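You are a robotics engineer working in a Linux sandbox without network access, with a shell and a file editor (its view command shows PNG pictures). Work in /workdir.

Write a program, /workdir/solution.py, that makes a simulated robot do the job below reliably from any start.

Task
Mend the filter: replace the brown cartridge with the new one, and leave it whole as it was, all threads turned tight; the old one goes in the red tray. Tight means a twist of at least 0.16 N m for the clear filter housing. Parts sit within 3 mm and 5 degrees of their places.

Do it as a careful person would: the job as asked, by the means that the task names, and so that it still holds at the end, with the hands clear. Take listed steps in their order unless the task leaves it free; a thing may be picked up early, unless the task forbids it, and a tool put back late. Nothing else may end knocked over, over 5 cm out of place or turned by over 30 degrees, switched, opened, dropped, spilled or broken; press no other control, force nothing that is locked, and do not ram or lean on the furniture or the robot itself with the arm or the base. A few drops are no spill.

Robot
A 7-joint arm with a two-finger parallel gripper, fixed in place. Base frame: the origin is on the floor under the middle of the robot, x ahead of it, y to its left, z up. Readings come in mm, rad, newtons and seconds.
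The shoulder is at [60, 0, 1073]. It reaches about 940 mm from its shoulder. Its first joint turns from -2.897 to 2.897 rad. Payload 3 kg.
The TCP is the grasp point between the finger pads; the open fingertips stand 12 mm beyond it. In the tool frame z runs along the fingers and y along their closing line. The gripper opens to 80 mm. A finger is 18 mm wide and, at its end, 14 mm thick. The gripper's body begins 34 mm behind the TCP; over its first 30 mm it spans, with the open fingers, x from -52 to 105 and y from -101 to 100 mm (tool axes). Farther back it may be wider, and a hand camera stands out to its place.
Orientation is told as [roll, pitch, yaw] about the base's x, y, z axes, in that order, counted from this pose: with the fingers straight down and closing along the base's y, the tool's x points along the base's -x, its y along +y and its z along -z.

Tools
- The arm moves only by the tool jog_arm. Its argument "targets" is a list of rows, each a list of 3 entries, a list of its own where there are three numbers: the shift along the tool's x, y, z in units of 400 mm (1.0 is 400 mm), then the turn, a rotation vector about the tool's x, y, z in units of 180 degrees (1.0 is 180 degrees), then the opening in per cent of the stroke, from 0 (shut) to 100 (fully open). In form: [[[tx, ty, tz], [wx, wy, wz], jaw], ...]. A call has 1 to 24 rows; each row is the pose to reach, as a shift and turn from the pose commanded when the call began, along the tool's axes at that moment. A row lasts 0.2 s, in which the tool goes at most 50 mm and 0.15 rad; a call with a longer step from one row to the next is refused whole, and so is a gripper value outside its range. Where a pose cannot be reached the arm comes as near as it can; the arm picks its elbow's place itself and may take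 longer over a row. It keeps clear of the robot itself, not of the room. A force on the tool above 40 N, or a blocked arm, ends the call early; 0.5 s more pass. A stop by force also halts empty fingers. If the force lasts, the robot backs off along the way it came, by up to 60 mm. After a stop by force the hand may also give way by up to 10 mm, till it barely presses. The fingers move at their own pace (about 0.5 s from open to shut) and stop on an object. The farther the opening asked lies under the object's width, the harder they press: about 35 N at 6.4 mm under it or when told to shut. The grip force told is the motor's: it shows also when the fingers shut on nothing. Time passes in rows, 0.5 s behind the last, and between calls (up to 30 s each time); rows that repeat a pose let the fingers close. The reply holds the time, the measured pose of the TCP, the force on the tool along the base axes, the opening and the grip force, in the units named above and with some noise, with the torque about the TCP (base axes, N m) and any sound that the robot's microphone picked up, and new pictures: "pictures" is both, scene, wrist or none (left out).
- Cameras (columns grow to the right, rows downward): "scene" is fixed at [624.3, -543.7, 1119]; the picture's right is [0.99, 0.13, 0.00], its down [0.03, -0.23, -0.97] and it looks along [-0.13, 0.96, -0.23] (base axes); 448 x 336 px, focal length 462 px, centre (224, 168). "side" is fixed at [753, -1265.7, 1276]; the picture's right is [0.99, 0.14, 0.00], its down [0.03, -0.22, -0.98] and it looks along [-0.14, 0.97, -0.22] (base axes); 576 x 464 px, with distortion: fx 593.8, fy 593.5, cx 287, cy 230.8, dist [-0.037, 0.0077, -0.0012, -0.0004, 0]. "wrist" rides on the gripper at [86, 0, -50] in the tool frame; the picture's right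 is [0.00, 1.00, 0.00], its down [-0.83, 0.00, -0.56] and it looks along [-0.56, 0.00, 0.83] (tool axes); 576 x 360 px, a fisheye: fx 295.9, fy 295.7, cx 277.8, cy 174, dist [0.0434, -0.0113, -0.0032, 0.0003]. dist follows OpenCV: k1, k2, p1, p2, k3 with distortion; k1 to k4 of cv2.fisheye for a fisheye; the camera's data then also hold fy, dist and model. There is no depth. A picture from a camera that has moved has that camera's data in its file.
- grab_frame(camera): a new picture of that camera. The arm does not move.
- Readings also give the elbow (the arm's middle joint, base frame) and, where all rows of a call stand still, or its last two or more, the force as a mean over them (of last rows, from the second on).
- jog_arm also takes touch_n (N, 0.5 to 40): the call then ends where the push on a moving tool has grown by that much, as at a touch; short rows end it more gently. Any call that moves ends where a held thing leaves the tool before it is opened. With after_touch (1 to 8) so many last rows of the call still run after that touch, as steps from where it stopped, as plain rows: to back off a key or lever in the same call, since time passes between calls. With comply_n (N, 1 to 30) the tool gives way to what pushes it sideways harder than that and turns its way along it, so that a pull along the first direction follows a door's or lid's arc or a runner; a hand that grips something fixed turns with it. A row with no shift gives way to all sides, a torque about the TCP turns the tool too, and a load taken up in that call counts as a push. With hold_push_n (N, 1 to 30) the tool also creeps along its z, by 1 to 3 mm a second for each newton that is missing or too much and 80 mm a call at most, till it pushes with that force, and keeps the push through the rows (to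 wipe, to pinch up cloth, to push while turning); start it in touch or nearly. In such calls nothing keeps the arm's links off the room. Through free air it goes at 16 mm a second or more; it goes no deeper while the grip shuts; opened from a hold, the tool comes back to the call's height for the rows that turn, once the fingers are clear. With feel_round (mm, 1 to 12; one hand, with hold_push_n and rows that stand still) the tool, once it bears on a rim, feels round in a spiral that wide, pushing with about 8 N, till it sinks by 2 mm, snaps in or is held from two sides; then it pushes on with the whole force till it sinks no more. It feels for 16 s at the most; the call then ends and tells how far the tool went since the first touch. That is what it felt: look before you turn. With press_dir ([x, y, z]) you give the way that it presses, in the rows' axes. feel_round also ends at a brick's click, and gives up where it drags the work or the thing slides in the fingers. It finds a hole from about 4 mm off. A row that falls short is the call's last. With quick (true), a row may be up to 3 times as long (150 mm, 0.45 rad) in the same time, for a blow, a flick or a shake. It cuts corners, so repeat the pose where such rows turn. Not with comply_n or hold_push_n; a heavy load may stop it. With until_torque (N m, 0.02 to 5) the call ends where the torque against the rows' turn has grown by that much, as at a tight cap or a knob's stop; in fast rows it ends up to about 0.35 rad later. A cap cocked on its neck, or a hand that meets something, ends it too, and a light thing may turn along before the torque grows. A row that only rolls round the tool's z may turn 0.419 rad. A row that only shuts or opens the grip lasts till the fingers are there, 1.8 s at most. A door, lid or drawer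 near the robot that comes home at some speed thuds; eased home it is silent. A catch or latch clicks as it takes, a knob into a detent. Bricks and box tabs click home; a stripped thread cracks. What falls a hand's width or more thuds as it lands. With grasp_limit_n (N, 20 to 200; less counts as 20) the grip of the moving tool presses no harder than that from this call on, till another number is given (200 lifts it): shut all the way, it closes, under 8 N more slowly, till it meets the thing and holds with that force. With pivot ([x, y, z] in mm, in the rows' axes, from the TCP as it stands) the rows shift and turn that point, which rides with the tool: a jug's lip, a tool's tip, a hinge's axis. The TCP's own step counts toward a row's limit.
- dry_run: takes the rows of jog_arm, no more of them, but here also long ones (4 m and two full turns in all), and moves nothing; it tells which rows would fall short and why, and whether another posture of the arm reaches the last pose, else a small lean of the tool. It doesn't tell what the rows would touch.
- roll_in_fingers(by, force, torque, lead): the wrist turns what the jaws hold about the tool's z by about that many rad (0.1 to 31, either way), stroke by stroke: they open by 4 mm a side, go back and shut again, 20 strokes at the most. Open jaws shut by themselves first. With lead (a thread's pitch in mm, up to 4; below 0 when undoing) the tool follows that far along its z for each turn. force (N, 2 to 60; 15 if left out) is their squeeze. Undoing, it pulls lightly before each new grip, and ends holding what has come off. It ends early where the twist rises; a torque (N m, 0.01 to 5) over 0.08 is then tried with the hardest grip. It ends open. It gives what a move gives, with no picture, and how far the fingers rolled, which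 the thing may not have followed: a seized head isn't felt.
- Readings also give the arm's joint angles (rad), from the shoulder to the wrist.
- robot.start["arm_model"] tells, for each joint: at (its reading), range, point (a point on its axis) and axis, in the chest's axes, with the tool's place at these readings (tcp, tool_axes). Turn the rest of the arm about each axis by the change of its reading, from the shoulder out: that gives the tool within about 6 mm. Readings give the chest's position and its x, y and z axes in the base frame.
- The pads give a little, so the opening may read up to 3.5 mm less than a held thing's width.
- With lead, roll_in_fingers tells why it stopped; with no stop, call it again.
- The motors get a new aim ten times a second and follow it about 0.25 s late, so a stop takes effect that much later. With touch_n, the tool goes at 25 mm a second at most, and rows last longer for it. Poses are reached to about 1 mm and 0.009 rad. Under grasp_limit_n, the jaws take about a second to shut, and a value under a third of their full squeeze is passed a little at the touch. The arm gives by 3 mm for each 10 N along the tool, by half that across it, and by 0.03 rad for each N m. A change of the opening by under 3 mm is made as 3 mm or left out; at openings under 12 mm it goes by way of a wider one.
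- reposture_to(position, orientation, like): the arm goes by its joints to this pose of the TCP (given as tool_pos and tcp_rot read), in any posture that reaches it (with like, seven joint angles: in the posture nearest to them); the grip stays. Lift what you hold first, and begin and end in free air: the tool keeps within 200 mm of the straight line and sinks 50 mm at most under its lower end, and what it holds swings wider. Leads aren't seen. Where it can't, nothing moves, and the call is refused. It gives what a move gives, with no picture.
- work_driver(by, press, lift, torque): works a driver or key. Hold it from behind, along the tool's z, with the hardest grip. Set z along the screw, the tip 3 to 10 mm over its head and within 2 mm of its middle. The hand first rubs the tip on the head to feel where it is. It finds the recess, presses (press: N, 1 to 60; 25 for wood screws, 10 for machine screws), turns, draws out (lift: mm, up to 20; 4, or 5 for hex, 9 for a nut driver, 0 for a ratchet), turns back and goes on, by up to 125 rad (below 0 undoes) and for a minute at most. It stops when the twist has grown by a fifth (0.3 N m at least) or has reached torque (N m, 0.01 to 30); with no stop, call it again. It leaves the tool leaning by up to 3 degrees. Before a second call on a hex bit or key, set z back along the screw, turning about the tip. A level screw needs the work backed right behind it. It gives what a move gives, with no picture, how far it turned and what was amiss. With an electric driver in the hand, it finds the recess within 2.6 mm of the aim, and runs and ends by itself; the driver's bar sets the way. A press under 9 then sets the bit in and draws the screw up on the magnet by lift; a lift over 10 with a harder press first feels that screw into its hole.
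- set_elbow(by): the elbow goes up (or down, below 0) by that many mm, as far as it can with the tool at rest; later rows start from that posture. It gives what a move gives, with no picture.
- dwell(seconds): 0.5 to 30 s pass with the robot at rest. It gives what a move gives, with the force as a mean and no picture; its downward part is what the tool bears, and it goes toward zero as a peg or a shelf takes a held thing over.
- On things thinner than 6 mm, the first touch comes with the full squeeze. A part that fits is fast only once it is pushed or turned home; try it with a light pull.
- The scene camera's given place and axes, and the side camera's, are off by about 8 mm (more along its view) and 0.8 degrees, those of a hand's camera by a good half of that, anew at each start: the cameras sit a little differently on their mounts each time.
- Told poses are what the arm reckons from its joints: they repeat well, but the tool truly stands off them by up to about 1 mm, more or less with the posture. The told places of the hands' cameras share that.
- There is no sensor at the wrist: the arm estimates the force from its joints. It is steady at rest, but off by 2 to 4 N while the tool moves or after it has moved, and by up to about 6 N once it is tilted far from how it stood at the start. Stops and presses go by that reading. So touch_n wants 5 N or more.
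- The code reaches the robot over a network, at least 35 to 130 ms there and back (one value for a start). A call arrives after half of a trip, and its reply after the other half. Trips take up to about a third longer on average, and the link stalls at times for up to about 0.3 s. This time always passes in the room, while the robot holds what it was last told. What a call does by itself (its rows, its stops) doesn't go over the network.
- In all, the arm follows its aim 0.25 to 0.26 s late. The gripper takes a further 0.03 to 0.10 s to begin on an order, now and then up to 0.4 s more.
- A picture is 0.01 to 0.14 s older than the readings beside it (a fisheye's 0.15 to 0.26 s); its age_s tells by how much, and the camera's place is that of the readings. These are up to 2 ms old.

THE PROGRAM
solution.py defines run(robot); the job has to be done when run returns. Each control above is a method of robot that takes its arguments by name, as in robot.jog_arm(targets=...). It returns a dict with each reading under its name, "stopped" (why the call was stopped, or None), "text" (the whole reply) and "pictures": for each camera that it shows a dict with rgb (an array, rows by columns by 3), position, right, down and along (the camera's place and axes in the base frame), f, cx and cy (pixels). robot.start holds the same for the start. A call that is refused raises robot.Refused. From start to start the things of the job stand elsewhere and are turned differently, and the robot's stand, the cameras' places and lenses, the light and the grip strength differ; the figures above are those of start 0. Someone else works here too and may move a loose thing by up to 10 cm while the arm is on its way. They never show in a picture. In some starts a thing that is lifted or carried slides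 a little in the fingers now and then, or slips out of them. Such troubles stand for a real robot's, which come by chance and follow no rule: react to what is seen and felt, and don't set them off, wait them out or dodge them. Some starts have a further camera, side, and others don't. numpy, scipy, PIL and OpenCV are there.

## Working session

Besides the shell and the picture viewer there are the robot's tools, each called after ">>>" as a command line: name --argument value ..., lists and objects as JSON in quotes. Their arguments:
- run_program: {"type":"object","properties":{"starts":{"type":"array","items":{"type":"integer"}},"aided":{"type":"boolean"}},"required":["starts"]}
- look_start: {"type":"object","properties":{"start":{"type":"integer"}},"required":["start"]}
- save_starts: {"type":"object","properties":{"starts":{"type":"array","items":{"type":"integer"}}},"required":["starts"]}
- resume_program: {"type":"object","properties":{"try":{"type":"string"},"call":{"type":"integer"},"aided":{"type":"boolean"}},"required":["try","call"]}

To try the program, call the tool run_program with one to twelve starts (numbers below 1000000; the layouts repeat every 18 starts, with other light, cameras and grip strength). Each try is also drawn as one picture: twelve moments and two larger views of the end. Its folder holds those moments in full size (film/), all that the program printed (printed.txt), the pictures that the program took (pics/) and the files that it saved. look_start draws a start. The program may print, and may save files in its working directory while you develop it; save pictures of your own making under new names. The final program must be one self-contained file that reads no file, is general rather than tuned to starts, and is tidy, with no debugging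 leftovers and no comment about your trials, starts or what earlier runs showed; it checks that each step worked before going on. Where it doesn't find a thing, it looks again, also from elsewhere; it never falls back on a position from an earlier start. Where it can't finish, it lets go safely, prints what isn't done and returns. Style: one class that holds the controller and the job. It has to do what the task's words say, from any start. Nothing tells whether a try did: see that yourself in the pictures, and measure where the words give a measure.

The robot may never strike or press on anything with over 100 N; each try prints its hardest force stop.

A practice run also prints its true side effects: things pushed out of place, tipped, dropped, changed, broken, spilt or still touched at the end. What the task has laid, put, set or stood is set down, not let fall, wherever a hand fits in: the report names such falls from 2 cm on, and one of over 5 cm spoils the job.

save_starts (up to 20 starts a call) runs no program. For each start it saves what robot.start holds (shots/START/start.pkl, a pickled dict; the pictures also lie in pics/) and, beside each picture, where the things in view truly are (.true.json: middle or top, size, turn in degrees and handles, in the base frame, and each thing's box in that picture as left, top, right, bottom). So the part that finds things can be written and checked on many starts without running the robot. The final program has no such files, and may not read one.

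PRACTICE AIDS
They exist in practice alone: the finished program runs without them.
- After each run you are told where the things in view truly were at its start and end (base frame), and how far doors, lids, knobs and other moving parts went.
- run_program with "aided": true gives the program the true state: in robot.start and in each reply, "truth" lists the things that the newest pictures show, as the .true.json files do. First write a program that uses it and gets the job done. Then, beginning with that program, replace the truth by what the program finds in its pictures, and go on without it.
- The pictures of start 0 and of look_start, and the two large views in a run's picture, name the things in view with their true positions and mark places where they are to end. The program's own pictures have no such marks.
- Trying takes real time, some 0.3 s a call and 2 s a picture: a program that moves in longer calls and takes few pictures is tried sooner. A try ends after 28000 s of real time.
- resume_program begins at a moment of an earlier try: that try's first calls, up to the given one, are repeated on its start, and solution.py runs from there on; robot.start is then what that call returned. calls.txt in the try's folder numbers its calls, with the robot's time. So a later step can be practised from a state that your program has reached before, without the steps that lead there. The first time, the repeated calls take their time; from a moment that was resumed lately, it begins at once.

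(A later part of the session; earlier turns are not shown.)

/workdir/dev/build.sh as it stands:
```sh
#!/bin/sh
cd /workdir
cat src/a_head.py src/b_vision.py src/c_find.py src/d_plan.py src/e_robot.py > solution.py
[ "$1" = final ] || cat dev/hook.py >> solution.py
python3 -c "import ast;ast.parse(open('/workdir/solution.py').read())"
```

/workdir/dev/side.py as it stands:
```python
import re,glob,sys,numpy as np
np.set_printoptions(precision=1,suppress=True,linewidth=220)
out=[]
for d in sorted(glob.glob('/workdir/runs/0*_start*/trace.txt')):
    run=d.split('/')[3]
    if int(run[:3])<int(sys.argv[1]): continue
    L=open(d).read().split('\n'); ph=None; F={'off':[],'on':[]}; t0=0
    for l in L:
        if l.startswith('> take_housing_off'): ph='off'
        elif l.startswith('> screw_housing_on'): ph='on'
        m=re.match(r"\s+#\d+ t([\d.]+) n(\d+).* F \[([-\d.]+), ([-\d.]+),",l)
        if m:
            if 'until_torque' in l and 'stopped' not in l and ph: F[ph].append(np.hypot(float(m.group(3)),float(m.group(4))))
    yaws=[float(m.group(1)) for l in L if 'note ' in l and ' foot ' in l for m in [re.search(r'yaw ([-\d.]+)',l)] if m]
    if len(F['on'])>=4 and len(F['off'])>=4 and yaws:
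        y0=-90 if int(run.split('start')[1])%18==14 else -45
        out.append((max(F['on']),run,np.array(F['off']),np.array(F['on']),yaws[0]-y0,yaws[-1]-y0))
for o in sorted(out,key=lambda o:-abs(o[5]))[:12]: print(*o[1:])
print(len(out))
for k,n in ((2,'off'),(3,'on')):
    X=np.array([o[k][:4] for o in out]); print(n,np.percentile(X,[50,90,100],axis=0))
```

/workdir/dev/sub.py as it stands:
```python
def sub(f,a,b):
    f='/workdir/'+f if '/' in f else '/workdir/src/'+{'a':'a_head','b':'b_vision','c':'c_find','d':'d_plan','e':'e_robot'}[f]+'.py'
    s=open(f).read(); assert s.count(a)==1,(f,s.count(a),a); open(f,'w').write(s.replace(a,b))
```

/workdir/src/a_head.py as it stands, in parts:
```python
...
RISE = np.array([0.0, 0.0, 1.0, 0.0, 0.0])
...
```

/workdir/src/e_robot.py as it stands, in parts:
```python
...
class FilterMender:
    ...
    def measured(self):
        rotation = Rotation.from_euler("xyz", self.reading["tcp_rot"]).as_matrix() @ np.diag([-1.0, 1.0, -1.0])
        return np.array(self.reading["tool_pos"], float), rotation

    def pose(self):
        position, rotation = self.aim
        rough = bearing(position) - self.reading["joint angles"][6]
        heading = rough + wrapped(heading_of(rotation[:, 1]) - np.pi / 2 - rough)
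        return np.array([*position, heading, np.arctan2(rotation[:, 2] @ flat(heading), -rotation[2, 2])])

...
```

```bash
cd /workdir && for r in 045_start222 046_start241 046_start247 046_start240; do echo $r; awk '/> screw_housing_on/{f=1} f' runs/$r/trace.txt | sed 's/ q \[.*elb \[[^]]*\]//' | cut -c1-125 | sed -n 10,26p; grep "note.* foot" runs/$r/trace.txt | cut -c1-130; done
```

```text
045_start222
  #190 t348.2 n1  [467.9, 505.6, 895.0] [-0.003, -0.003, -2.388] F [-0.5, 1.4, 0.8] Tz -0.01 w 79.9  
  #191 pic 32
   note True p32 housing [468.63 505.47 838.56] [0. 0. 1.] 0.82 true [469.0, 505.0, 839.0] tilt 0 yaw -21.0
  #192 t349.3 n2 {'touch_n': 9} [468.7, 505.7, 895.3] [0.0, 0.004, -2.394] F [-0.8, 1.3, 1.1] Tz 0.0 w 79.9  
  #193 t350.2 n2  [468.2, 505.0, 895.1] [0.001, 0.003, -2.396] F [-0.5, 1.4, 1.4] Tz 0.01 w 79.9  
  #194 t351.6 n3  [468.9, 504.8, 895.0] [0.007, 0.0, -2.396] F [-0.6, -1.9, 1.1] Tz 0.02 w 58.0  
  #195 t356.5 n22 {'until_torque': 0.4} [469.5, 504.7, 893.4] [0.005, 0.0, -0.115] F [3.0, 1.3, 1.0] Tz 0.0 w 58.0  
  #196 t358.6 n12 {'touch_n': 11} [467.8, 503.7, 893.4] [0.004, 0.002, -0.115] F [-2.5, -2.8, -0.3] Tz -0.03 w 58.0 stopped i
  #197 t359.9 n3  [468.5, 505.1, 893.2] [-0.003, -0.002, -0.106] F [-0.7, 1.0, 0.0] Tz 0.03 w 79.9  
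  #198 t362.7 n11  [467.8, 504.8, 893.6] [0.007, 0.002, -2.386] F [-1.5, 0.7, 1.5] Tz -0.2 w 79.9  
  #199 t363.6 n2  [469.0, 505.0, 892.9] [0.002, -0.007, -2.395] F [-0.5, -0.1, 1.2] Tz -0.23 w 79.9  
  #200 t365.0 n3  [468.8, 505.3, 893.0] [0.002, -0.007, -2.393] F [-0.7, -0.6, 1.4] Tz -0.22 w 58.0  
  #201 t372.9 n21 {'until_torque': 0.4} [466.0, 505.3, 891.3] [0.0, 0.0, -0.115] F [-9.7, -2.2, 1.2] Tz 0.03 w 58.0  
  #202 t374.7 n3  [466.4, 505.4, 891.1] [0.002, -0.003, -0.117] F [-1.3, -0.2, 0.1] Tz -0.06 w 80.1  
  #203 t377.4 n11  [469.4, 505.2, 891.9] [0.005, -0.003, -2.381] F [-0.6, -0.5, 0.5] Tz -0.08 w 80.1  
  #204 t378.4 n2  [469.0, 505.1, 891.6] [-0.003, -0.002, -2.396] F [-1.3, -0.1, 0.6] Tz 0.04 w 80.1  
  #205 t379.7 n3  [468.6, 505.7, 891.7] [-0.002, 0.0, -2.395] F [-0.3, 3.3, 0.4] Tz 0.02 w 57.6  
   note False p23 foot [560.77 518.43 766.09] [0. 0. 1.] 0.39 true [482.0, 499.0, 771.0] tilt 0 yaw -45.0
   note True p24 foot [467.68 505.3  765.45] [0. 0. 1.] 0.97 true [482.0, 499.0, 771.0] tilt 0 yaw -45.0
   note True p25 foot [468.52 505.34 765.42] [0. 0. 1.] 0.99 true [482.0, 499.0, 771.0] tilt 0 yaw -45.0
   note True p29 foot [468.36 505.38 765.09] [0. 0. 1.] 0.95 true [482.0, 499.0, 771.0] tilt 0 yaw -45.0
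   note True p35 foot [467.37 505.4  765.07] [0. 0. 1.] 0.99 true [480.0, 499.0, 771.0] tilt 0 yaw -48.0
046_start241
  #145 t271.0 n1  [469.2, 434.0, 895.5] [0.0, 0.005, -2.468] F [0.4, -0.3, -0.3] Tz 0.0 w 79.6  
  #146 pic 24
   note True p24 housing [468.73 434.41 838.87] [0. 0. 1.] 0.79 true [469.0, 434.0, 839.0] tilt 0 yaw -36.0
  #147 t272.2 n2 {'touch_n': 9} [469.1, 434.1, 895.5] [0.0, 0.005, -2.468] F [0.4, -0.3, -0.3] Tz 0.0 w 79.6  
  #148 t273.2 n2  [469.2, 434.2, 895.5] [0.003, -0.005, -2.468] F [0.3, -1.1, 0.2] Tz -0.01 w 79.6  
  #149 t274.6 n3  [469.2, 434.3, 895.5] [0.005, -0.005, -2.468] F [0.1, -0.7, 0.5] Tz -0.03 w 57.3  
  #150 t279.5 n22 {'until_torque': 0.4} [470.0, 434.5, 893.3] [0.005, -0.002, -0.19] F [2.0, 0.2, -1.2] Tz -0.08 w 57.3  
  #151 t281.5 n12 {'touch_n': 11} [468.8, 432.5, 893.8] [0.0, 0.003, -0.192] F [-1.6, -3.8, -0.5] Tz -0.04 w 57.3 stopped in 
  #152 t283.3 n3  [468.8, 432.5, 893.8] [0.0, 0.002, -0.192] F [0.7, -0.2, -0.9] Tz -0.08 w 80.0  
  #153 t286.4 n11  [469.4, 433.9, 893.9] [0.001, -0.005, -2.461] F [2.3, -0.3, -2.6] Tz -0.03 w 80.0  
  #154 t287.4 n2  [468.7, 434.9, 894.0] [0.002, -0.005, -2.464] F [1.5, 0.3, -1.8] Tz -0.08 w 80.0  
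  #155 t288.8 n3  [469.6, 433.8, 893.9] [0.005, 0.0, -2.468] F [3.9, -4.5, -1.1] Tz -0.06 w 56.9  
  #156 t293.8 n22 {'until_torque': 0.4} [467.0, 433.8, 892.0] [0.002, 0.0, -0.178] F [-6.1, -6.5, -0.5] Tz 0.09 w 56.9  
  #157 t295.6 n3  [466.8, 433.5, 891.9] [0.004, -0.002, -0.178] F [-0.4, -0.6, -1.3] Tz -0.02 w 80.0  
  #158 t298.4 n11  [469.2, 435.3, 891.2] [0.007, 0.0, -2.468] F [2.2, -0.4, -2.6] Tz 0.02 w 80.0  
  #159 t299.4 n2  [469.4, 433.8, 891.9] [0.005, 0.0, -2.473] F [1.0, -0.2, -0.3] Tz -0.01 w 80.0  
  #160 t300.8 n3  [469.3, 433.6, 891.8] [0.0, 0.002, -2.473] F [0.6, 0.5, -0.3] Tz -0.05 w 57.3  
   note True p17 foot [469.55 434.28 765.57] [0. 0. 1.] 0.90 true [482.0, 428.0, 771.0] tilt 0 yaw -46.0
   note True p21 foot [469.06 433.8  765.3 ] [0. 0. 1.] 0.81 true [482.0, 428.0, 771.0] tilt 0 yaw -46.0
   note True p27 foot [468.83 433.11 765.31] [0. 0. 1.] 0.98 true [481.0, 427.0, 771.0] tilt 0 yaw -48.0
046_start247
  #181 pic 30
   note True p30 housing [645.54 469.65 838.81] [0. 0. 1.] 0.82 true [646.0, 470.0, 839.0] tilt 0 yaw -8.0
  #182 t344.3 n2 {'touch_n': 9} [645.5, 470.1, 895.5] [0.0, 0.002, -2.611] F [-0.6, -0.2, 1.8] Tz 0.04 w 80.0  
  #183 t345.3 n2  [645.5, 469.8, 894.9] [0.0, 0.002, -2.602] F [-0.7, 1.3, 1.3] Tz 0.09 w 80.0  
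  #184 t346.6 n3  [645.7, 469.6, 895.0] [0.0, 0.002, -2.602] F [-0.8, 1.7, 0.8] Tz 0.1 w 57.5  
  #185 t351.6 n22 {'until_torque': 0.4} [647.4, 469.6, 893.1] [0.002, 0.0, -0.327] F [2.4, 1.0, 0.1] Tz 0.13 w 57.5  
  #186 t354.0 n12 {'touch_n': 11} [644.8, 468.7, 893.0] [0.0, 0.005, -0.328] F [-4.7, -2.9, 0.7] Tz 0.16 w 57.5 stopped in ro
  #187 t356.2 n3  [644.8, 468.7, 893.0] [0.0, 0.005, -0.328] F [-0.7, 0.5, -0.3] Tz 0.09 w 79.6  
  #188 t359.0 n11  [645.9, 469.6, 893.9] [0.003, -0.003, -2.59] F [-0.7, 0.7, 0.8] Tz 0.07 w 79.6  
  #189 t360.0 n2  [646.2, 470.1, 894.0] [0.002, -0.004, -2.613] F [-0.3, 0.9, 0.5] Tz 0.01 w 79.6  
  #190 t361.4 n3  [646.1, 470.2, 893.9] [0.002, -0.004, -2.613] F [0.5, 1.3, 0.3] Tz 0.0 w 58.0  
  #191 t367.6 n22 {'until_torque': 0.4} [643.4, 471.9, 892.6] [-0.003, 0.002, -0.327] F [-10.5, -0.9, 1.9] Tz 0.03 w 58.0  
  #192 t370.2 n3  [641.6, 471.9, 891.9] [0.002, -0.005, -0.33] F [-0.2, -1.0, 0.7] Tz 0.06 w 79.8  
  #193 t373.0 n11  [647.1, 470.4, 891.5] [0.002, 0.002, -2.597] F [0.2, 0.9, -0.1] Tz 0.0 w 79.8  
  #194 t374.0 n2  [645.8, 470.2, 891.4] [0.002, 0.004, -2.606] F [-0.8, 1.3, 0.7] Tz 0.02 w 79.8  
  #195 t375.3 n3  [645.5, 471.1, 891.6] [0.0, 0.002, -2.613] F [-3.3, 0.8, 0.7] Tz 0.07 w 58.0  
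  #196 t380.3 n22 {'until_torque': 0.4} [643.8, 471.1, 889.5] [0.0, 0.004, -0.33] F [-5.9, -1.4, 2.1] Tz 0.06 w 58.0  
   note True p23 foot [646.09 469.69 765.43] [0. 0. 1.] 0.96 true [659.0, 464.0, 771.0] tilt 0 yaw -45.0
   note True p27 foot [645.7  469.89 765.32] [0. 0. 1.] 0.92 true [659.0, 464.0, 771.0] tilt 0 yaw -45.0
   note True p33 foot [644.22 470.4  765.34] [0. 0. 1.] 0.99 true [657.0, 464.0, 771.0] tilt 0 yaw -48.0
046_start240
  #181 t341.5 n1  [468.3, 503.2, 895.2] [0.0, 0.002, -2.389] F [0.7, 0.0, 1.3] Tz -0.1 w 79.8  
  #182 pic 30
   note True p30 housing [469.11 503.89 838.04] [0. 0. 1.] 0.85 true [470.0, 505.0, 839.0] tilt 0 yaw -22.0
  #183 t342.6 n2 {'touch_n': 9} [469.0, 504.4, 894.2] [0.0, 0.002, -2.398] F [-0.1, 0.6, 1.3] Tz -0.04 w 79.8  
  #184 t343.6 n2  [469.1, 503.3, 894.7] [0.0, 0.002, -2.398] F [0.3, 0.6, 0.7] Tz -0.07 w 79.8  
  #185 t344.9 n3  [468.6, 504.1, 894.6] [0.0, -0.007, -2.396] F [-0.3, 2.3, -0.2] Tz -0.01 w 58.0  
  #186 t349.9 n22 {'until_torque': 0.4} [470.4, 504.1, 892.8] [0.0, -0.002, -0.114] F [4.5, 5.2, 1.7] Tz -0.21 w 58.0  
  #187 t351.8 n12 {'touch_n': 11} [468.9, 503.2, 892.8] [0.0, 0.004, -0.112] F [-0.8, 0.6, 1.1] Tz -0.11 w 58.0 stopped in ro
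  #188 t353.2 n3  [469.2, 503.1, 893.1] [0.0, 0.004, -0.112] F [0.8, 0.3, 1.5] Tz -0.09 w 79.8  
  #189 t355.9 n11  [469.6, 503.5, 893.8] [-0.005, -0.005, -2.384] F [1.3, 1.1, 1.1] Tz -0.14 w 79.8  
  #190 t356.9 n2  [468.0, 504.4, 892.4] [0.003, -0.004, -2.393] F [1.9, 1.0, 0.6] Tz -0.12 w 79.8  
  #191 t358.2 n3  [467.9, 503.9, 892.4] [0.0, 0.004, -2.401] F [-0.8, -1.6, 0.6] Tz -0.21 w 58.0  
  #192 t364.4 n22 {'until_torque': 0.4} [467.6, 503.7, 890.4] [-0.001, 0.004, -0.12] F [-1.6, -4.2, 0.9] Tz -0.12 w 58.0  
  #193 t366.2 n3  [467.5, 503.7, 890.3] [0.0, 0.004, -0.124] F [2.2, 0.0, 1.8] Tz -0.14 w 80.1  
  #194 t368.9 n11  [467.5, 504.5, 890.2] [0.004, 0.005, -2.382] F [-1.6, 0.6, 1.3] Tz -0.11 w 80.1  
  #195 t369.9 n2  [469.0, 503.4, 891.9] [0.002, 0.005, -2.393] F [0.4, 1.1, 0.1] Tz -0.1 w 80.1  
  #196 t371.2 n3  [468.6, 504.3, 892.0] [0.002, -0.003, -2.398] F [-2.1, 1.3, -0.3] Tz 0.02 w 57.7  
   note True p23 foot [469.28 504.04 764.85] [0. 0. 1.] 0.97 true [482.0, 499.0, 771.0] tilt 0 yaw -45.0
   note True p27 foot [468.83 503.44 764.68] [0. 0. 1.] 0.96 true [482.0, 499.0, 771.0] tilt 0 yaw -45.0
   note True p33 foot [467.79 502.5  764.66] [0. 0. 1.] 0.98 true [481.0, 499.0, 771.0] tilt 0 yaw -43.0
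```

```bash
cd /workdir/dev && python3 - <<'EOF'
from sub import sub
sub('e','''        """Pulls lightly on the gripped housing. Returns whether it comes free of the thread."""
        free = self.pose() + 15 * RISE
''','''        """Pulls lightly on the gripped housing. Returns whether it comes free of the thread; if it doesn't, the foot
        has followed the hand's sway."""
        before, free = self.measured()[0], self.pose() + 15 * RISE
''')
sub('e','''            if self.pose()[2] < height + 2:
                break
        return False
''','''            if self.pose()[2] < height + 2:
                break
        self.things["foot"].base[:2] += (self.measured()[0] - before)[:2]
        return False
''')
EOF
cd /workdir; awk 'length>120' src/*.py; dev/build.sh
```

```text
(no output)
```

>>> run_program --starts '[1054,222,247,241,239,14]' --aided true

```text
start 1054: the program ran to its end; ended at 577 s after 308 calls; force stops 0; side effects: tap filter foot was pushed out of place; picture: runs/056_start1054/film.png
truly, at the start (base frame, mm): new cartridge middle [289.0, 578.0, 789.0], turned -26.0 degrees; clear filter housing middle [470.0, 506.0, 830.0], turned -45.0 degrees; brown cartridge middle [470.0, 506.0, 823.0], turned -45.0 degrees; red tray top [615.0, 368.0, 742.0], turned -45.0 degrees; red tray middle [615.0, 368.0, 753.0], turned -45.0 degrees; filter foot middle [482.0, 500.0, 771.0], turned -45.0 degrees
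truly, at the end (base frame, mm): new cartridge middle [447.0, 573.0, 823.0], turned 47.0 degrees; clear filter housing middle [447.0, 573.0, 829.0], turned 56.0 degrees; brown cartridge middle [615.0, 366.0, 793.0], turned -48.0 degrees; red tray top [614.0, 367.0, 742.0], turned -45.0 degrees; filter foot middle [459.0, 579.0, 771.0], turned 8.0 degrees; blue filter mat middle [473.0, 508.0, 734.0], turned -45.0 degrees; tap filter leaflet middle [601.0, 777.0, 863.0], turned -43.0 degrees; red tray middle [614.0, 367.0, 753.0], turned -45.0 degrees
Setback: the housing slipped out of the fingers.
Not done: fit the new cartridge; screw the housing on tight.
END t=577 calls=308 pics=44 cpu=49

start 222: the program ran to its end; ended at 444 s after 254 calls; force stops 0; side effects: none; picture: runs/056_start222/film.png
truly, at the start (base frame, mm): new cartridge middle [240.0, 521.0, 750.0], turned -45.0 degrees; clear filter housing middle [470.0, 506.0, 830.0], turned -45.0 degrees; brown cartridge middle [470.0, 506.0, 823.0], turned -45.0 degrees; red tray top [615.0, 368.0, 742.0], turned -45.0 degrees
truly, at the end (base frame, mm): new cartridge middle [467.0, 505.0, 823.0], turned 162.0 degrees; clear filter housing middle [468.0, 505.0, 830.0], turned -21.0 degrees; brown cartridge middle [617.0, 371.0, 793.0], turned -48.0 degrees; red tray top [615.0, 368.0, 742.0], turned -45.0 degrees; filter foot middle [480.0, 499.0, 771.0], turned -46.0 degrees; blue filter mat middle [473.0, 509.0, 734.0], turned -45.0 degrees
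The filter is mended.
END t=444 calls=254 pics=34 cpu=20

start 247: the program ran to its end; ended at 451 s after 254 calls; force stops 0; side effects: none; picture: runs/056_start247/film.png
truly, at the start (base frame, mm): new cartridge middle [359.0, 557.0, 750.0], turned 128.0 degrees; clear filter housing middle [647.0, 470.0, 830.0], turned -45.0 degrees; brown cartridge middle [647.0, 470.0, 823.0], turned -45.0 degrees; red tray top [792.0, 332.0, 742.0], turned -45.0 degrees
truly, at the end (base frame, mm): new cartridge middle [645.0, 470.0, 823.0], turned -62.0 degrees; clear filter housing middle [645.0, 470.0, 830.0], turned -37.0 degrees; brown cartridge middle [794.0, 334.0, 793.0], turned -45.0 degrees; red tray top [791.0, 332.0, 742.0], turned -45.0 degrees; filter foot middle [658.0, 464.0, 771.0], turned -46.0 degrees; blue filter mat middle [650.0, 474.0, 734.0], turned -45.0 degrees
The filter is mended.
END t=451 calls=254 pics=34 cpu=20

start 241: the program ran to its end; ended at 388 s after 221 calls; force stops 0; side effects: none; picture: runs/056_start241/film.png
truly, at the start (base frame, mm): new cartridge middle [284.0, 556.0, 789.0], turned 140.0 degrees; clear filter housing middle [470.0, 435.0, 830.0], turned -45.0 degrees; brown cartridge middle [470.0, 435.0, 823.0], turned -45.0 degrees; red tray top [615.0, 297.0, 742.0], turned -45.0 degrees; filter foot middle [482.0, 429.0, 771.0], turned -45.0 degrees; blue filter mat middle [474.0, 438.0, 734.0], turned -45.0 degrees; red tray middle [615.0, 297.0, 753.0], turned -45.0 degrees; tap filter leaflet middle [621.0, 696.0, 863.0], turned -33.0 degrees
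truly, at the end (base frame, mm): new cartridge middle [469.0, 433.0, 823.0], turned 159.0 degrees; clear filter housing middle [469.0, 433.0, 830.0], turned -38.0 degrees; brown cartridge middle [615.0, 297.0, 793.0], turned -49.0 degrees; red tray top [615.0, 297.0, 742.0], turned -45.0 degrees; filter foot middle [481.0, 427.0, 771.0], turned -48.0 degrees; blue filter mat middle [474.0, 438.0, 734.0], turned -45.0 degrees
The filter is mended.
END t=388 calls=221 pics=28 cpu=18

start 239: the program ran to its end; ended at 372 s after 218 calls; force stops 0; side effects: none; picture: runs/056_start239/film.png
truly, at the start (base frame, mm): new cartridge middle [381.0, 586.0, 789.0], turned -99.0 degrees; clear filter housing middle [541.0, 435.0, 830.0], turned -45.0 degrees; brown cartridge middle [541.0, 435.0, 823.0], turned -45.0 degrees; red tray top [686.0, 297.0, 742.0], turned -45.0 degrees; filter foot middle [553.0, 429.0, 771.0], turned -45.0 degrees; blue filter mat middle [544.0, 438.0, 734.0], turned -45.0 degrees
truly, at the end (base frame, mm): new cartridge middle [539.0, 434.0, 823.0], turned -106.0 degrees; clear filter housing middle [538.0, 434.0, 830.0], turned -53.0 degrees; brown cartridge middle [686.0, 295.0, 793.0], turned -48.0 degrees; red tray top [686.0, 297.0, 742.0], turned -45.0 degrees; filter foot middle [550.0, 428.0, 771.0], turned -47.0 degrees; blue filter mat middle [544.0, 439.0, 734.0], turned -45.0 degrees
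The filter is mended.
END t=372 calls=218 pics=28 cpu=17

start 14: the program ran to its end; ended at 530 s after 302 calls; force stops 0; side effects: none; picture: runs/056_start14/film.png
truly, at the start (base frame, mm): new cartridge middle [548.0, 141.0, 750.0], turned -89.0 degrees; clear filter housing middle [690.0, -75.0, 830.0], turned -90.0 degrees; brown cartridge middle [690.0, -75.0, 823.0], turned -90.0 degrees; red tray top [695.0, -275.0, 742.0], turned -90.0 degrees; filter foot middle [695.0, -87.0, 771.0], turned -90.0 degrees; blue filter mat middle [695.0, -75.0, 734.0], turned -90.0 degrees
truly, at the end (base frame, mm): new cartridge middle [693.0, -74.0, 823.0], turned 104.0 degrees; clear filter housing middle [693.0, -74.0, 830.0], turned -89.0 degrees; brown cartridge middle [694.0, -274.0, 793.0], turned -92.0 degrees; red tray top [696.0, -275.0, 742.0], turned -90.0 degrees; filter foot middle [697.0, -87.0, 771.0], turned -91.0 degrees; blue filter mat middle [696.0, -75.0, 734.0], turned -90.0 degrees
Setback: the new cartridge slipped out of the fingers.
Setback: the housing slipped out of the fingers.
The filter is mended.
END t=530 calls=302 pics=44 cpu=36
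```

```bash
cd /workdir && awk '/> fit_part housing/{f=1} f' runs/056_start1054/trace.txt | sed 's/ q \[.*elb \[[^]]*\]//' | cut -c1-170 | head -120; awk '/> fit_part housing/{f=1} f' runs/056_start1054/trace.txt | grep -v "^  #" | tail -n 30 | cut -c1-170; cd dev; python3 side.py 56
```

```text
> fit_part housing cpu 16
> approach housing cpu 16
  #118 t225.1 n10  [381.5, 656.4, 919.6] [-0.002, 0.0, 1.117] F [0.1, -0.4, 0.6] Tz -0.12 w 79.8  
  #119 t225.9 n1  [381.7, 656.3, 919.7] [-0.002, 0.0, 1.117] F [0.1, -0.5, 0.7] Tz -0.11 w 79.8  
  #120 pic 19
   note True p19 housing [382.34 656.52 808.08] [0. 0. 1.] 0.85 true [384.0, 658.0, 807.0] tilt 0 yaw -24.0
  #121 t227.0 n2  [382.2, 656.7, 904.2] [-0.002, 0.0, 1.117] F [-0.6, -0.7, -0.2] Tz -0.12 w 79.8  
  #122 t229.4 n9 {'touch_n': 9} [382.6, 656.8, 864.6] [-0.002, 0.0, 1.117] F [-0.4, -0.4, -0.6] Tz -0.06 w 79.8  
  #123 t230.2 n1  [382.7, 656.8, 864.8] [-0.002, 0.0, 1.117] F [-0.4, -0.6, -0.5] Tz -0.06 w 79.8  
  #124 pic 20
   note True p20 housing [382.42 656.48 807.91] [0. 0. 1.] 0.90 true [384.0, 658.0, 807.0] tilt 0 yaw -24.0
  #125 t231.3 n2 {'touch_n': 9} [382.6, 656.8, 864.8] [-0.001, 0.0, 1.108] F [-0.2, -0.3, 0.0] Tz -0.15 w 79.8  
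  #126 t233.2 n3  [382.8, 657.1, 865.0] [0.0, 0.003, 1.106] F [0.9, -0.5, 3.0] Tz -0.05 w 57.7  
> carry foot cpu 16
  #127 t238.6 n22  [429.7, 571.6, 923.7] [0.002, 0.0, 0.989] F [-0.3, -0.4, -0.6] Tz -0.19 w 57.7  
  #128 t243.6 n22  [463.7, 511.8, 1032.4] [0.007, 0.003, 0.908] F [-0.7, 0.2, 0.6] Tz 0.03 w 57.7  
  #129 t245.0 n4  [468.2, 503.5, 1027.2] [-0.002, 0.009, 0.89] F [-0.2, -0.5, -1.9] Tz 0.0 w 57.7  
  #130 t245.8 n1  [468.2, 503.4, 1027.4] [-0.002, 0.009, 0.89] F [0.0, -0.3, -2.0] Tz -0.01 w 57.7  
  #131 pic 21
   held p21 housing [  0.35   0.06 126.6 ] [ 0.  0. -1.] -> [  0.35   0.06 126.6 ] [ 0.  0. -1.] [467.57 502.54 970.31] true [470.0, 504.0, 970.0] tilt 1 yaw -36.0
   note True p21 foot [467.2  502.33 765.27] [0. 0. 1.] 0.79 true [481.0, 499.0, 771.0] tilt 0 yaw -44.0
  #132 t247.2 n2  [467.4, 503.2, 1028.1] [0.0, -0.004, 0.89] F [0.3, -0.6, -0.5] Tz -0.18 w 57.7  
  #133 t252.2 n22 {'touch_n': 7} [467.8, 502.7, 942.4] [0.0, -0.004, 0.89] F [0.3, -1.3, -1.0] Tz 0.02 w 57.7  
  #134 t255.0 n11 {'touch_n': 7} [467.6, 503.0, 903.8] [0.0, -0.004, 0.89] F [0.2, 0.5, -1.0] Tz 0.18 w 57.7  
  #135 t257.4 n22 {'touch_n': 6} [467.3, 503.4, 896.1] [0.0, -0.004, 0.89] F [0.8, 0.4, 0.6] Tz 0.14 w 57.7 stopped in row 9: the force on the tool changed by as much a 
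   lowered 0.4
  #136 t258.8 n3  [467.7, 502.7, 895.7] [0.002, 0.002, 0.89] F [0.6, -0.7, -0.4] Tz 0.12 w 79.8  
  #137 t260.1 n4  [467.4, 502.9, 951.3] [0.002, 0.002, 0.89] F [0.5, -0.9, 0.2] Tz -0.09 w 79.8  
  #138 t260.9 n1  [467.4, 502.9, 951.0] [0.002, 0.002, 0.89] F [0.2, -0.8, 0.2] Tz -0.09 w 79.8  
  #139 pic 22
   note True p22 housing [467.68 503.21 838.79] [0. 0. 1.] 0.78 true [469.0, 504.0, 839.0] tilt 0 yaw -36.0
> screw_housing_on cpu 17
> approach housing cpu 17
  #140 t266.1 n22  [467.7, 502.5, 949.5] [0.002, -0.002, -3.021] F [-0.4, -1.9, 0.2] Tz -0.06 w 79.8  
  #141 t267.9 n6  [467.4, 502.5, 950.4] [0.003, 0.002, -2.396] F [0.0, -0.9, -0.2] Tz -0.11 w 79.8  
  #142 t268.7 n1  [467.4, 502.4, 950.5] [0.003, 0.002, -2.398] F [0.1, -0.7, -0.2] Tz -0.12 w 79.8  
  #143 pic 23
   note True p23 housing [467.3  502.53 838.79] [0. 0. 1.] 0.79 true [469.0, 504.0, 839.0] tilt 0 yaw -36.0
  #144 t269.8 n2  [467.7, 502.4, 935.4] [0.003, 0.002, -2.398] F [1.0, -1.2, -0.2] Tz 0.01 w 79.8  
  #145 t272.4 n10 {'touch_n': 9} [467.0, 502.8, 895.4] [0.0, -0.005, -2.389] F [-0.3, 1.0, 0.9] Tz -0.07 w 79.8  
  #146 t273.2 n1  [467.0, 502.8, 895.5] [0.0, -0.005, -2.389] F [-0.3, 1.0, 1.0] Tz -0.07 w 79.8  
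  #147 pic 24
   note True p24 housing [467.74 502.67 838.93] [0. 0. 1.] 0.88 true [469.0, 504.0, 839.0] tilt 0 yaw -36.0
  #148 t274.4 n2 {'touch_n': 9} [467.0, 502.8, 895.5] [0.0, -0.005, -2.389] F [-0.2, 0.8, 1.0] Tz -0.07 w 79.8  
  #149 t275.4 n2  [466.9, 502.3, 895.0] [0.003, 0.002, -2.398] F [-0.3, -0.2, 0.5] Tz -0.08 w 79.8  
  #150 t276.8 n3  [466.1, 502.4, 894.9] [-0.002, 0.005, -2.395] F [-2.0, 1.7, 0.4] Tz -0.03 w 57.0  
  #151 t281.8 n22 {'until_torque': 0.4} [469.9, 502.3, 893.5] [0.001, 0.002, -0.114] F [6.1, 3.8, 0.5] Tz -0.15 w 57.0  
  #152 t284.1 n12 {'touch_n': 11} [468.1, 499.9, 892.9] [-0.002, 0.004, -0.115] F [0.3, -2.9, 1.4] Tz -0.08 w 57.0 stopped in row 9: the force on the tool changed by as m
  #153 t285.5 n3  [467.5, 501.9, 894.2] [0.0, -0.004, -0.115] F [0.3, -0.7, 0.5] Tz -0.07 w 79.8  
  #154 t288.3 n11  [467.5, 502.1, 894.6] [0.002, 0.005, -2.382] F [0.6, -0.6, -0.1] Tz -0.09 w 79.8  
  #155 t289.3 n2  [464.1, 501.0, 893.5] [0.002, 0.003, -2.393] F [1.4, -0.7, -0.8] Tz -0.07 w 79.8  
  #156 t290.7 n3  [465.4, 500.4, 893.6] [0.0, -0.002, -2.395] F [3.6, -2.8, 0.2] Tz -0.21 w 57.4  
  #157 t298.9 n22 {'until_torque': 0.4} [465.2, 500.4, 891.7] [-0.004, 0.0, -0.115] F [1.7, -3.1, 0.8] Tz -0.08 w 57.4  
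  #158 t300.3 n3  [464.7, 500.5, 891.6] [-0.004, 0.0, -0.115] F [-0.1, -0.7, 0.4] Tz -0.06 w 80.1  
  #159 t303.1 n11  [464.2, 500.3, 891.4] [0.0, 0.0, -2.389] F [-0.3, -0.8, 0.0] Tz -0.07 w 80.1  
  #160 t304.1 n2  [464.7, 500.7, 891.6] [-0.002, -0.004, -2.394] F [-1.3, -0.8, 1.2] Tz -0.06 w 80.1  
  #161 t305.5 n3  [465.3, 500.4, 891.8] [-0.002, -0.003, -2.396] F [-0.6, -0.5, 0.5] Tz -0.05 w 57.7  
  #162 t310.5 n22 {'until_torque': 0.4} [465.0, 500.6, 889.8] [-0.004, 0.0, -0.111] F [0.3, 0.0, -0.5] Tz 0.03 w 57.7  
  #163 t311.9 n3  [464.8, 501.4, 889.7] [0.002, 0.002, -0.112] F [1.1, -0.7, 0.7] Tz -0.09 w 79.8  
  #164 t314.7 n11  [464.5, 501.2, 890.0] [0.002, 0.002, -2.39] F [1.5, 0.6, 0.4] Tz -0.12 w 79.8  
  #165 t315.7 n2  [464.9, 500.4, 889.7] [0.002, 0.002, -2.391] F [1.6, 0.0, 0.3] Tz -0.1 w 79.8  
  #166 t317.8 n3  [465.1, 500.2, 889.2] [0.002, 0.003, -2.391] F [1.3, 0.0, 0.4] Tz 0.04 w 58.1  
  #167 t322.8 n22 {'until_torque': 0.4} [465.4, 500.5, 887.4] [-0.002, 0.003, -0.112] F [-0.4, -0.6, 0.8] Tz -0.07 w 58.1  
  #168 t324.2 n3  [465.4, 500.5, 887.4] [-0.002, 0.003, -0.112] F [0.0, -0.6, 0.7] Tz -0.04 w 80.1  
  #169 t327.1 n11  [465.3, 500.2, 887.2] [0.002, 0.0, -2.386] F [0.9, -0.1, 0.0] Tz -0.16 w 80.1  
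  #170 t328.1 n2  [465.3, 500.2, 887.4] [0.002, 0.0, -2.391] F [0.6, -0.1, 0.1] Tz -0.13 w 80.1  
  #171 t329.4 n3  [465.2, 500.3, 887.4] [0.0, 0.002, -2.398] F [1.0, 0.3, -0.3] Tz 0.02 w 57.7  
  #172 t332.4 n12 {'until_torque': 0.4} [465.1, 500.4, 886.3] [0.002, 0.002, 1.845] F [0.9, -0.4, 0.3] Tz -0.24 w 57.7  
  #173 t333.4 n2  [465.1, 500.4, 886.3] [0.002, 0.0, 1.813] F [1.8, 1.5, 0.0] Tz -0.04 w 57.7  
  #174 t334.4 n2  [465.1, 500.5, 886.3] [0.002, 0.0, 1.784] F [0.2, 0.9, 0.4] Tz 0.0 w 57.7  
  #175 t335.4 n2  [465.1, 500.5, 886.3] [0.002, 0.0, 1.754] F [0.3, -0.3, 1.4] Tz 0.12 w 57.7  
  #176 t336.4 n2  [465.2, 500.5, 886.3] [0.002, 0.0, 1.724] F [0.5, -0.1, 1.4] Tz -0.11 w 57.7  
  #177 t337.4 n2  [465.2, 500.5, 886.3] [0.002, 0.0, 1.693] F [1.2, -0.4, 0.7] Tz 0.03 w 57.7  
  #178 t338.4 n2  [465.2, 500.5, 886.3] [0.002, 0.0, 1.667] F [0.6, -0.3, 0.2] Tz 0.06 w 57.7  
  #179 t339.4 n2  [465.2, 500.5, 886.2] [0.002, 0.0, 1.628] F [-0.2, 0.7, 0.5] Tz -0.07 w 57.7  
  #180 t340.4 n2  [465.2, 500.5, 886.2] [0.002, 0.0, 1.608] F [0.1, 0.2, 1.0] Tz -0.04 w 57.7  
  #181 t341.4 n2  [465.2, 500.5, 886.2] [0.002, 0.0, 1.578] F [0.3, -0.3, 0.8] Tz -0.01 w 57.7  
  #182 t342.4 n2  [465.2, 500.5, 886.2] [0.002, 0.0, 1.546] F [1.0, -0.4, 0.9] Tz -0.19 w 57.7  
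  #183 t343.4 n2  [465.2, 500.5, 886.2] [0.002, 0.0, 1.515] F [1.3, -1.3, 1.3] Tz -0.27 w 57.7  
  #184 t344.4 n2  [465.2, 500.5, 886.2] [0.002, 0.0, 1.483] F [-0.2, -1.2, 0.0] Tz -0.14 w 57.7  
  #185 t345.3 n2  [465.2, 500.5, 886.2] [0.002, 0.0, 1.452] F [-0.1, -0.8, 0.1] Tz -0.05 w 57.7  
  #186 t346.3 n2  [465.2, 500.5, 886.1] [0.002, 0.0, 1.426] F [0.0, -1.1, 0.1] Tz -0.17 w 57.7  
  #187 t347.3 n2  [465.2, 500.5, 886.1] [0.002, 0.0, 1.398] F [0.4, -1.4, 0.3] Tz 0.01 w 57.7  
  #188 t348.3 n2  [465.2, 500.5, 886.1] [0.001, 0.0, 1.363] F [0.9, -0.6, 1.2] Tz -0.04 w 57.7  
  #189 t349.3 n2  [465.2, 500.5, 886.1] [0.002, 0.0, 1.339] F [-0.2, -0.8, 1.3] Tz -0.04 w 57.7  
  #190 t350.3 n2  [465.2, 500.5, 886.1] [0.001, 0.0, 1.307] F [-0.4, -0.2, -0.3] Tz 0.14 w 57.7  
  #191 t351.3 n2  [465.2, 500.5, 886.1] [0.002, 0.0, 1.276] F [-0.4, 1.0, 0.7] Tz 0.07 w 57.7  
  #192 t352.3 n2  [465.2, 500.5, 886.1] [0.002, 0.0, 1.244] F [0.5, 0.1, 0.5] Tz 0.05 w 57.7  
  #193 t353.3 n2  [465.2, 500.5, 886.0] [0.002, 0.0, 1.215] F [0.2, 0.5, 1.7] Tz 0.28 w 57.7  
  #194 t354.2 n2  [465.2, 500.5, 886.0] [0.002, 0.0, 1.187] F [-0.7, 0.1, 0.2] Tz 0.21 w 57.7  
  #195 t356.0 n2  [465.2, 500.5, 886.0] [0.002, 0.0, 1.157] F [0.8, -0.9, 0.6] Tz 0.16 w 57.7  
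  #196 t357.0 n2  [465.2, 500.5, 886.0] [0.002, 0.002, 1.129] F [0.6, -1.3, 0.3] Tz 0.25 w 57.7  
  #197 t358.7 n2  [465.2, 500.5, 886.0] [0.002, 0.002, 1.101] F [0.8, -0.9, -0.4] Tz 0.32 w 57.7  
  #198 t359.7 n2  [465.2, 500.5, 886.0] [0.002, 0.002, 1.068] F [1.5, -0.5, -2.0] Tz 0.24 w 57.7  
  #199 t360.7 n2  [465.2, 500.5, 886.0] [0.002, 0.002, 1.044] F [0.7, -0.9, -2.5] Tz 0.27 w 57.7  
  #200 t361.7 n2  [465.2, 500.5, 886.0] [0.0, 0.002, 1.011] F [0.3, -0.7, -4.0] Tz 0.27 w 57.7  
  #201 t363.8 n3  [465.3, 500.7, 886.3] [0.002, 0.002, 1.002] F [1.1, -0.4, -1.0] Tz 0.03 w 79.8  
  #202 t365.2 n3  [465.0, 500.3, 931.6] [0.0, -0.002, 1.002] F [0.8, -1.1, 0.6] Tz -0.17 w 79.8  
  #203 t366.2 n2  [465.0, 500.2, 936.4] [0.0, -0.002, 1.002] F [0.4, -0.4, -0.9] Tz -0.11 w 79.8  
  #204 t367.8 n3  [465.0, 500.3, 936.4] [0.0, -0.002, 1.002] F [0.5, -0.5, -0.9] Tz -0.11 w 19.9  
  #205 t371.0 n22 {'touch_n': 6} [465.5, 500.1, 911.3] [0.0, 0.0, 1.002] F [0.9, -0.5, 1.2] Tz 0.1 w 19.9 stopped in row 13: the force on the tool changed by as much  
  #206 t372.0 n2  [465.3, 500.3, 936.8] [0.0, -0.002, 1.002] F [-0.4, 0.3, 0.1] Tz -0.06 w 19.9  
  #207 t373.6 n3  [465.3, 500.3, 936.7] [0.0, -0.002, 1.002] F [-0.6, 0.3, 0.0] Tz -0.07 w 80.1  
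   top 899.3 seen 899.2715098973741
> review cpu 17
  #208 t374.8 n3  [465.3, 500.3, 936.7] [0.0, -0.002, 1.002] F [-0.5, 0.2, 0.0] Tz -0.07 w 80.1  
  #209 t375.8 n2  [465.0, 500.2, 953.6] [0.0, -0.002, 1.002] F [-0.2, -1.2, -1.3] Tz -0.41 w 80.1  
  #210 t379.0 n13  [481.6, 354.8, 1133.1] [0.002, 0.07, 1.292] F [0.4, -0.1, 1.6] Tz -0.27 w 80.1  
  #211 t379.8 n1  [481.6, 354.9, 1132.8] [0.002, 0.07, 1.292] F [0.6, -0.3, 1.6] Tz -0.26 w 80.1  
  #212 pic 25
  #213 t382.3 n9  [393.4, 428.1, 1133.2] [-0.005, 0.068, 0.784] F [1.1, -0.6, 0.3] Tz -0.06 w 80.1  
  #214 t383.1 n1  [393.4, 428.0, 1133.2] [-0.004, 0.068, 0.785] F [1.1, -0.5, 0.3] Tz -0.07 w 80.1  
  #215 pic 26
  #216 t385.6 n9  [319.1, 516.4, 1133.9] [-0.001, 0.069, 0.288] F [1.6, -1.2, 1.0] Tz -0.01 w 80.1  
  #217 t386.4 n1  [319.3, 516.3, 1133.9] [-0.001, 0.069, 0.288] F [1.6, -1.0, 1.1] Tz -0.01 w 80.1  
  #218 pic 27
  #219 t388.4 n0 {'position': [275.42040522240177, 428.94527508041887, 1123.0], 'orientation': [0, 0, 1.105382656072491], 'like': [1.105382656072491, 0, 0, 2.1, 0, 1.1, 0
   note True p27 foot [463.55 498.08 765.37] [0. 0. 1.] 0.97 true [478.0, 494.0, 771.0] tilt 0 yaw -47.0
   note True p27 tray [612.26 364.44 768.65] [0.7  0.71 0.  ] 0.95 true [615.0, 367.0, 753.0] tilt 0 yaw -45.0
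   note True p27 housing [464.17 498.44 829.69] [-0.  0.  1.] 0.76 true [466.0, 500.0, 830.0] tilt 0 yaw -37.0
   note True p27 brown cartridge [614.04 364.53 794.14] [0. 0. 1.] 0.74 true [616.0, 367.0, 793.0] tilt 0 yaw -48.0
> locate new cartridge cpu 23
   note True p30 new cartridge [539.32 523.94 748.62] [-0.83  0.56  0.04] 0.51 true [466.0, 500.0, 823.0] tilt 0 yaw -32.0
> tell_ends new cartridge cpu 27
   note True p31 new cartridge [537.51 520.99 748.03] [-0.76  0.65  0.05] 0.45 true [466.0, 500.0, 823.0] tilt 0 yaw -32.0
   ends new cartridge [537.51 520.99 748.03] [ 0.76 -0.65 -0.05] 0.00 true [466.0, 500.0, 823.0] tilt 0 yaw -32.0
> take_housing_off cpu 28
> approach housing cpu 28
   note True p32 housing [464.44 498.9  830.02] [0. 0. 1.] 0.85 true [466.0, 500.0, 830.0] tilt 0 yaw -37.0
   note True p33 housing [464.59 498.88 829.93] [0. 0. 1.] 0.92 true [466.0, 500.0, 830.0] tilt 0 yaw -37.0
> carry cpu 28
!! Setback: the housing slipped out of the fingers.
> review cpu 28
   note False p36 foot [461.95 497.1  765.37] [0. 0. 1.] 0.08 true [459.0, 579.0, 771.0] tilt 0 yaw 8.0
   note True p36 foot [444.41 570.32 765.53] [0. 0. 1.] 0.41 true [459.0, 579.0, 771.0] tilt 0 yaw 8.0
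   note True p36 tray [612.11 363.85 768.58] [0.7  0.71 0.  ] 0.94 true [614.0, 367.0, 753.0] tilt 0 yaw -45.0
> locate housing cpu 29
   note True p36 housing [445.71 570.93 829.12] [0. 0. 1.] 0.82 true [447.0, 573.0, 829.0] tilt 0 yaw 56.0
   note False p36 new cartridge [537.93 521.61 747.5 ] [ 0.62 -0.79  0.01] 0.15 true [447.0, 573.0, 823.0] tilt 0 yaw 47.0
> locate new cartridge cpu 36
   note False p36 new cartridge [534.79 403.11 739.91] [ 0.64  0.77 -0.  ] 0.30 true [447.0, 573.0, 823.0] tilt 0 yaw 47.0
   note True p36 brown cartridge [613.87 364.   794.15] [0. 0. 1.] 0.76 true [615.0, 366.0, 793.0] tilt 0 yaw -48.0
> locate new cartridge cpu 41
   note False p39 new cartridge [444.54 570.45 824.54] [0. 0. 1.] 0.40 true [447.0, 573.0, 823.0] tilt 0 yaw 47.0
> locate new cartridge cpu 45
   note False p42 new cartridge [444.52 572.71 824.29] [0. 0. 1.] 0.41 true [447.0, 573.0, 823.0] tilt 0 yaw 47.0
> tell_ends housing cpu 49
   note True p43 housing [445.49 570.54 829.32] [0. 0. 1.] 0.80 true [447.0, 573.0, 829.0] tilt 0 yaw 56.0
   ends housing [445.49 570.54 829.32] [0. 0. 1.] 0.80 true [447.0, 573.0, 829.0] tilt 0 yaw 56.0
!! Not done: fit the new cartridge; screw the housing on tight.
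056_start1054 [5.3 3.4 0.8 4.8 0.6 7.9 5.1 0.3 5.3 1.7] [7.2 3.5 0.3 0.7 1. ] 1.0 53.0
056_start241 [2.8 3.1 2.6 1.7 1. ] [1.6 0.5 3.7 0.3 1.2] 0.0 -3.0
056_start239 [6.6 6.9 5.4 2.  1.1] [1.5 4.6 4.1 3.8 0.6] 0.0 -2.0
056_start14 [5.6 1.6 2.8 1.4 1.4] [8.9 9.4 5.4 6.6 1. ] 0.0 -1.0
056_start222 [2.5 7.8 5.7 2.6 2.3] [2.1 0.7 1.7 2.3 3. ] 1.0 -1.0
056_start247 [4.7 3.7 5.  1.1 0.8] [3.5 4.1 0.9 1.3 1.1] 0.0 -1.0
6
off [[5.  3.6 3.9 1.9]
 [6.1 7.4 5.6 3.7]
 [6.6 7.8 5.7 4.8]]
on [[2.8 3.8 2.7 1.8]
 [8.  7.  4.7 5.2]
 [8.9 9.4 5.4 6.6]]
```

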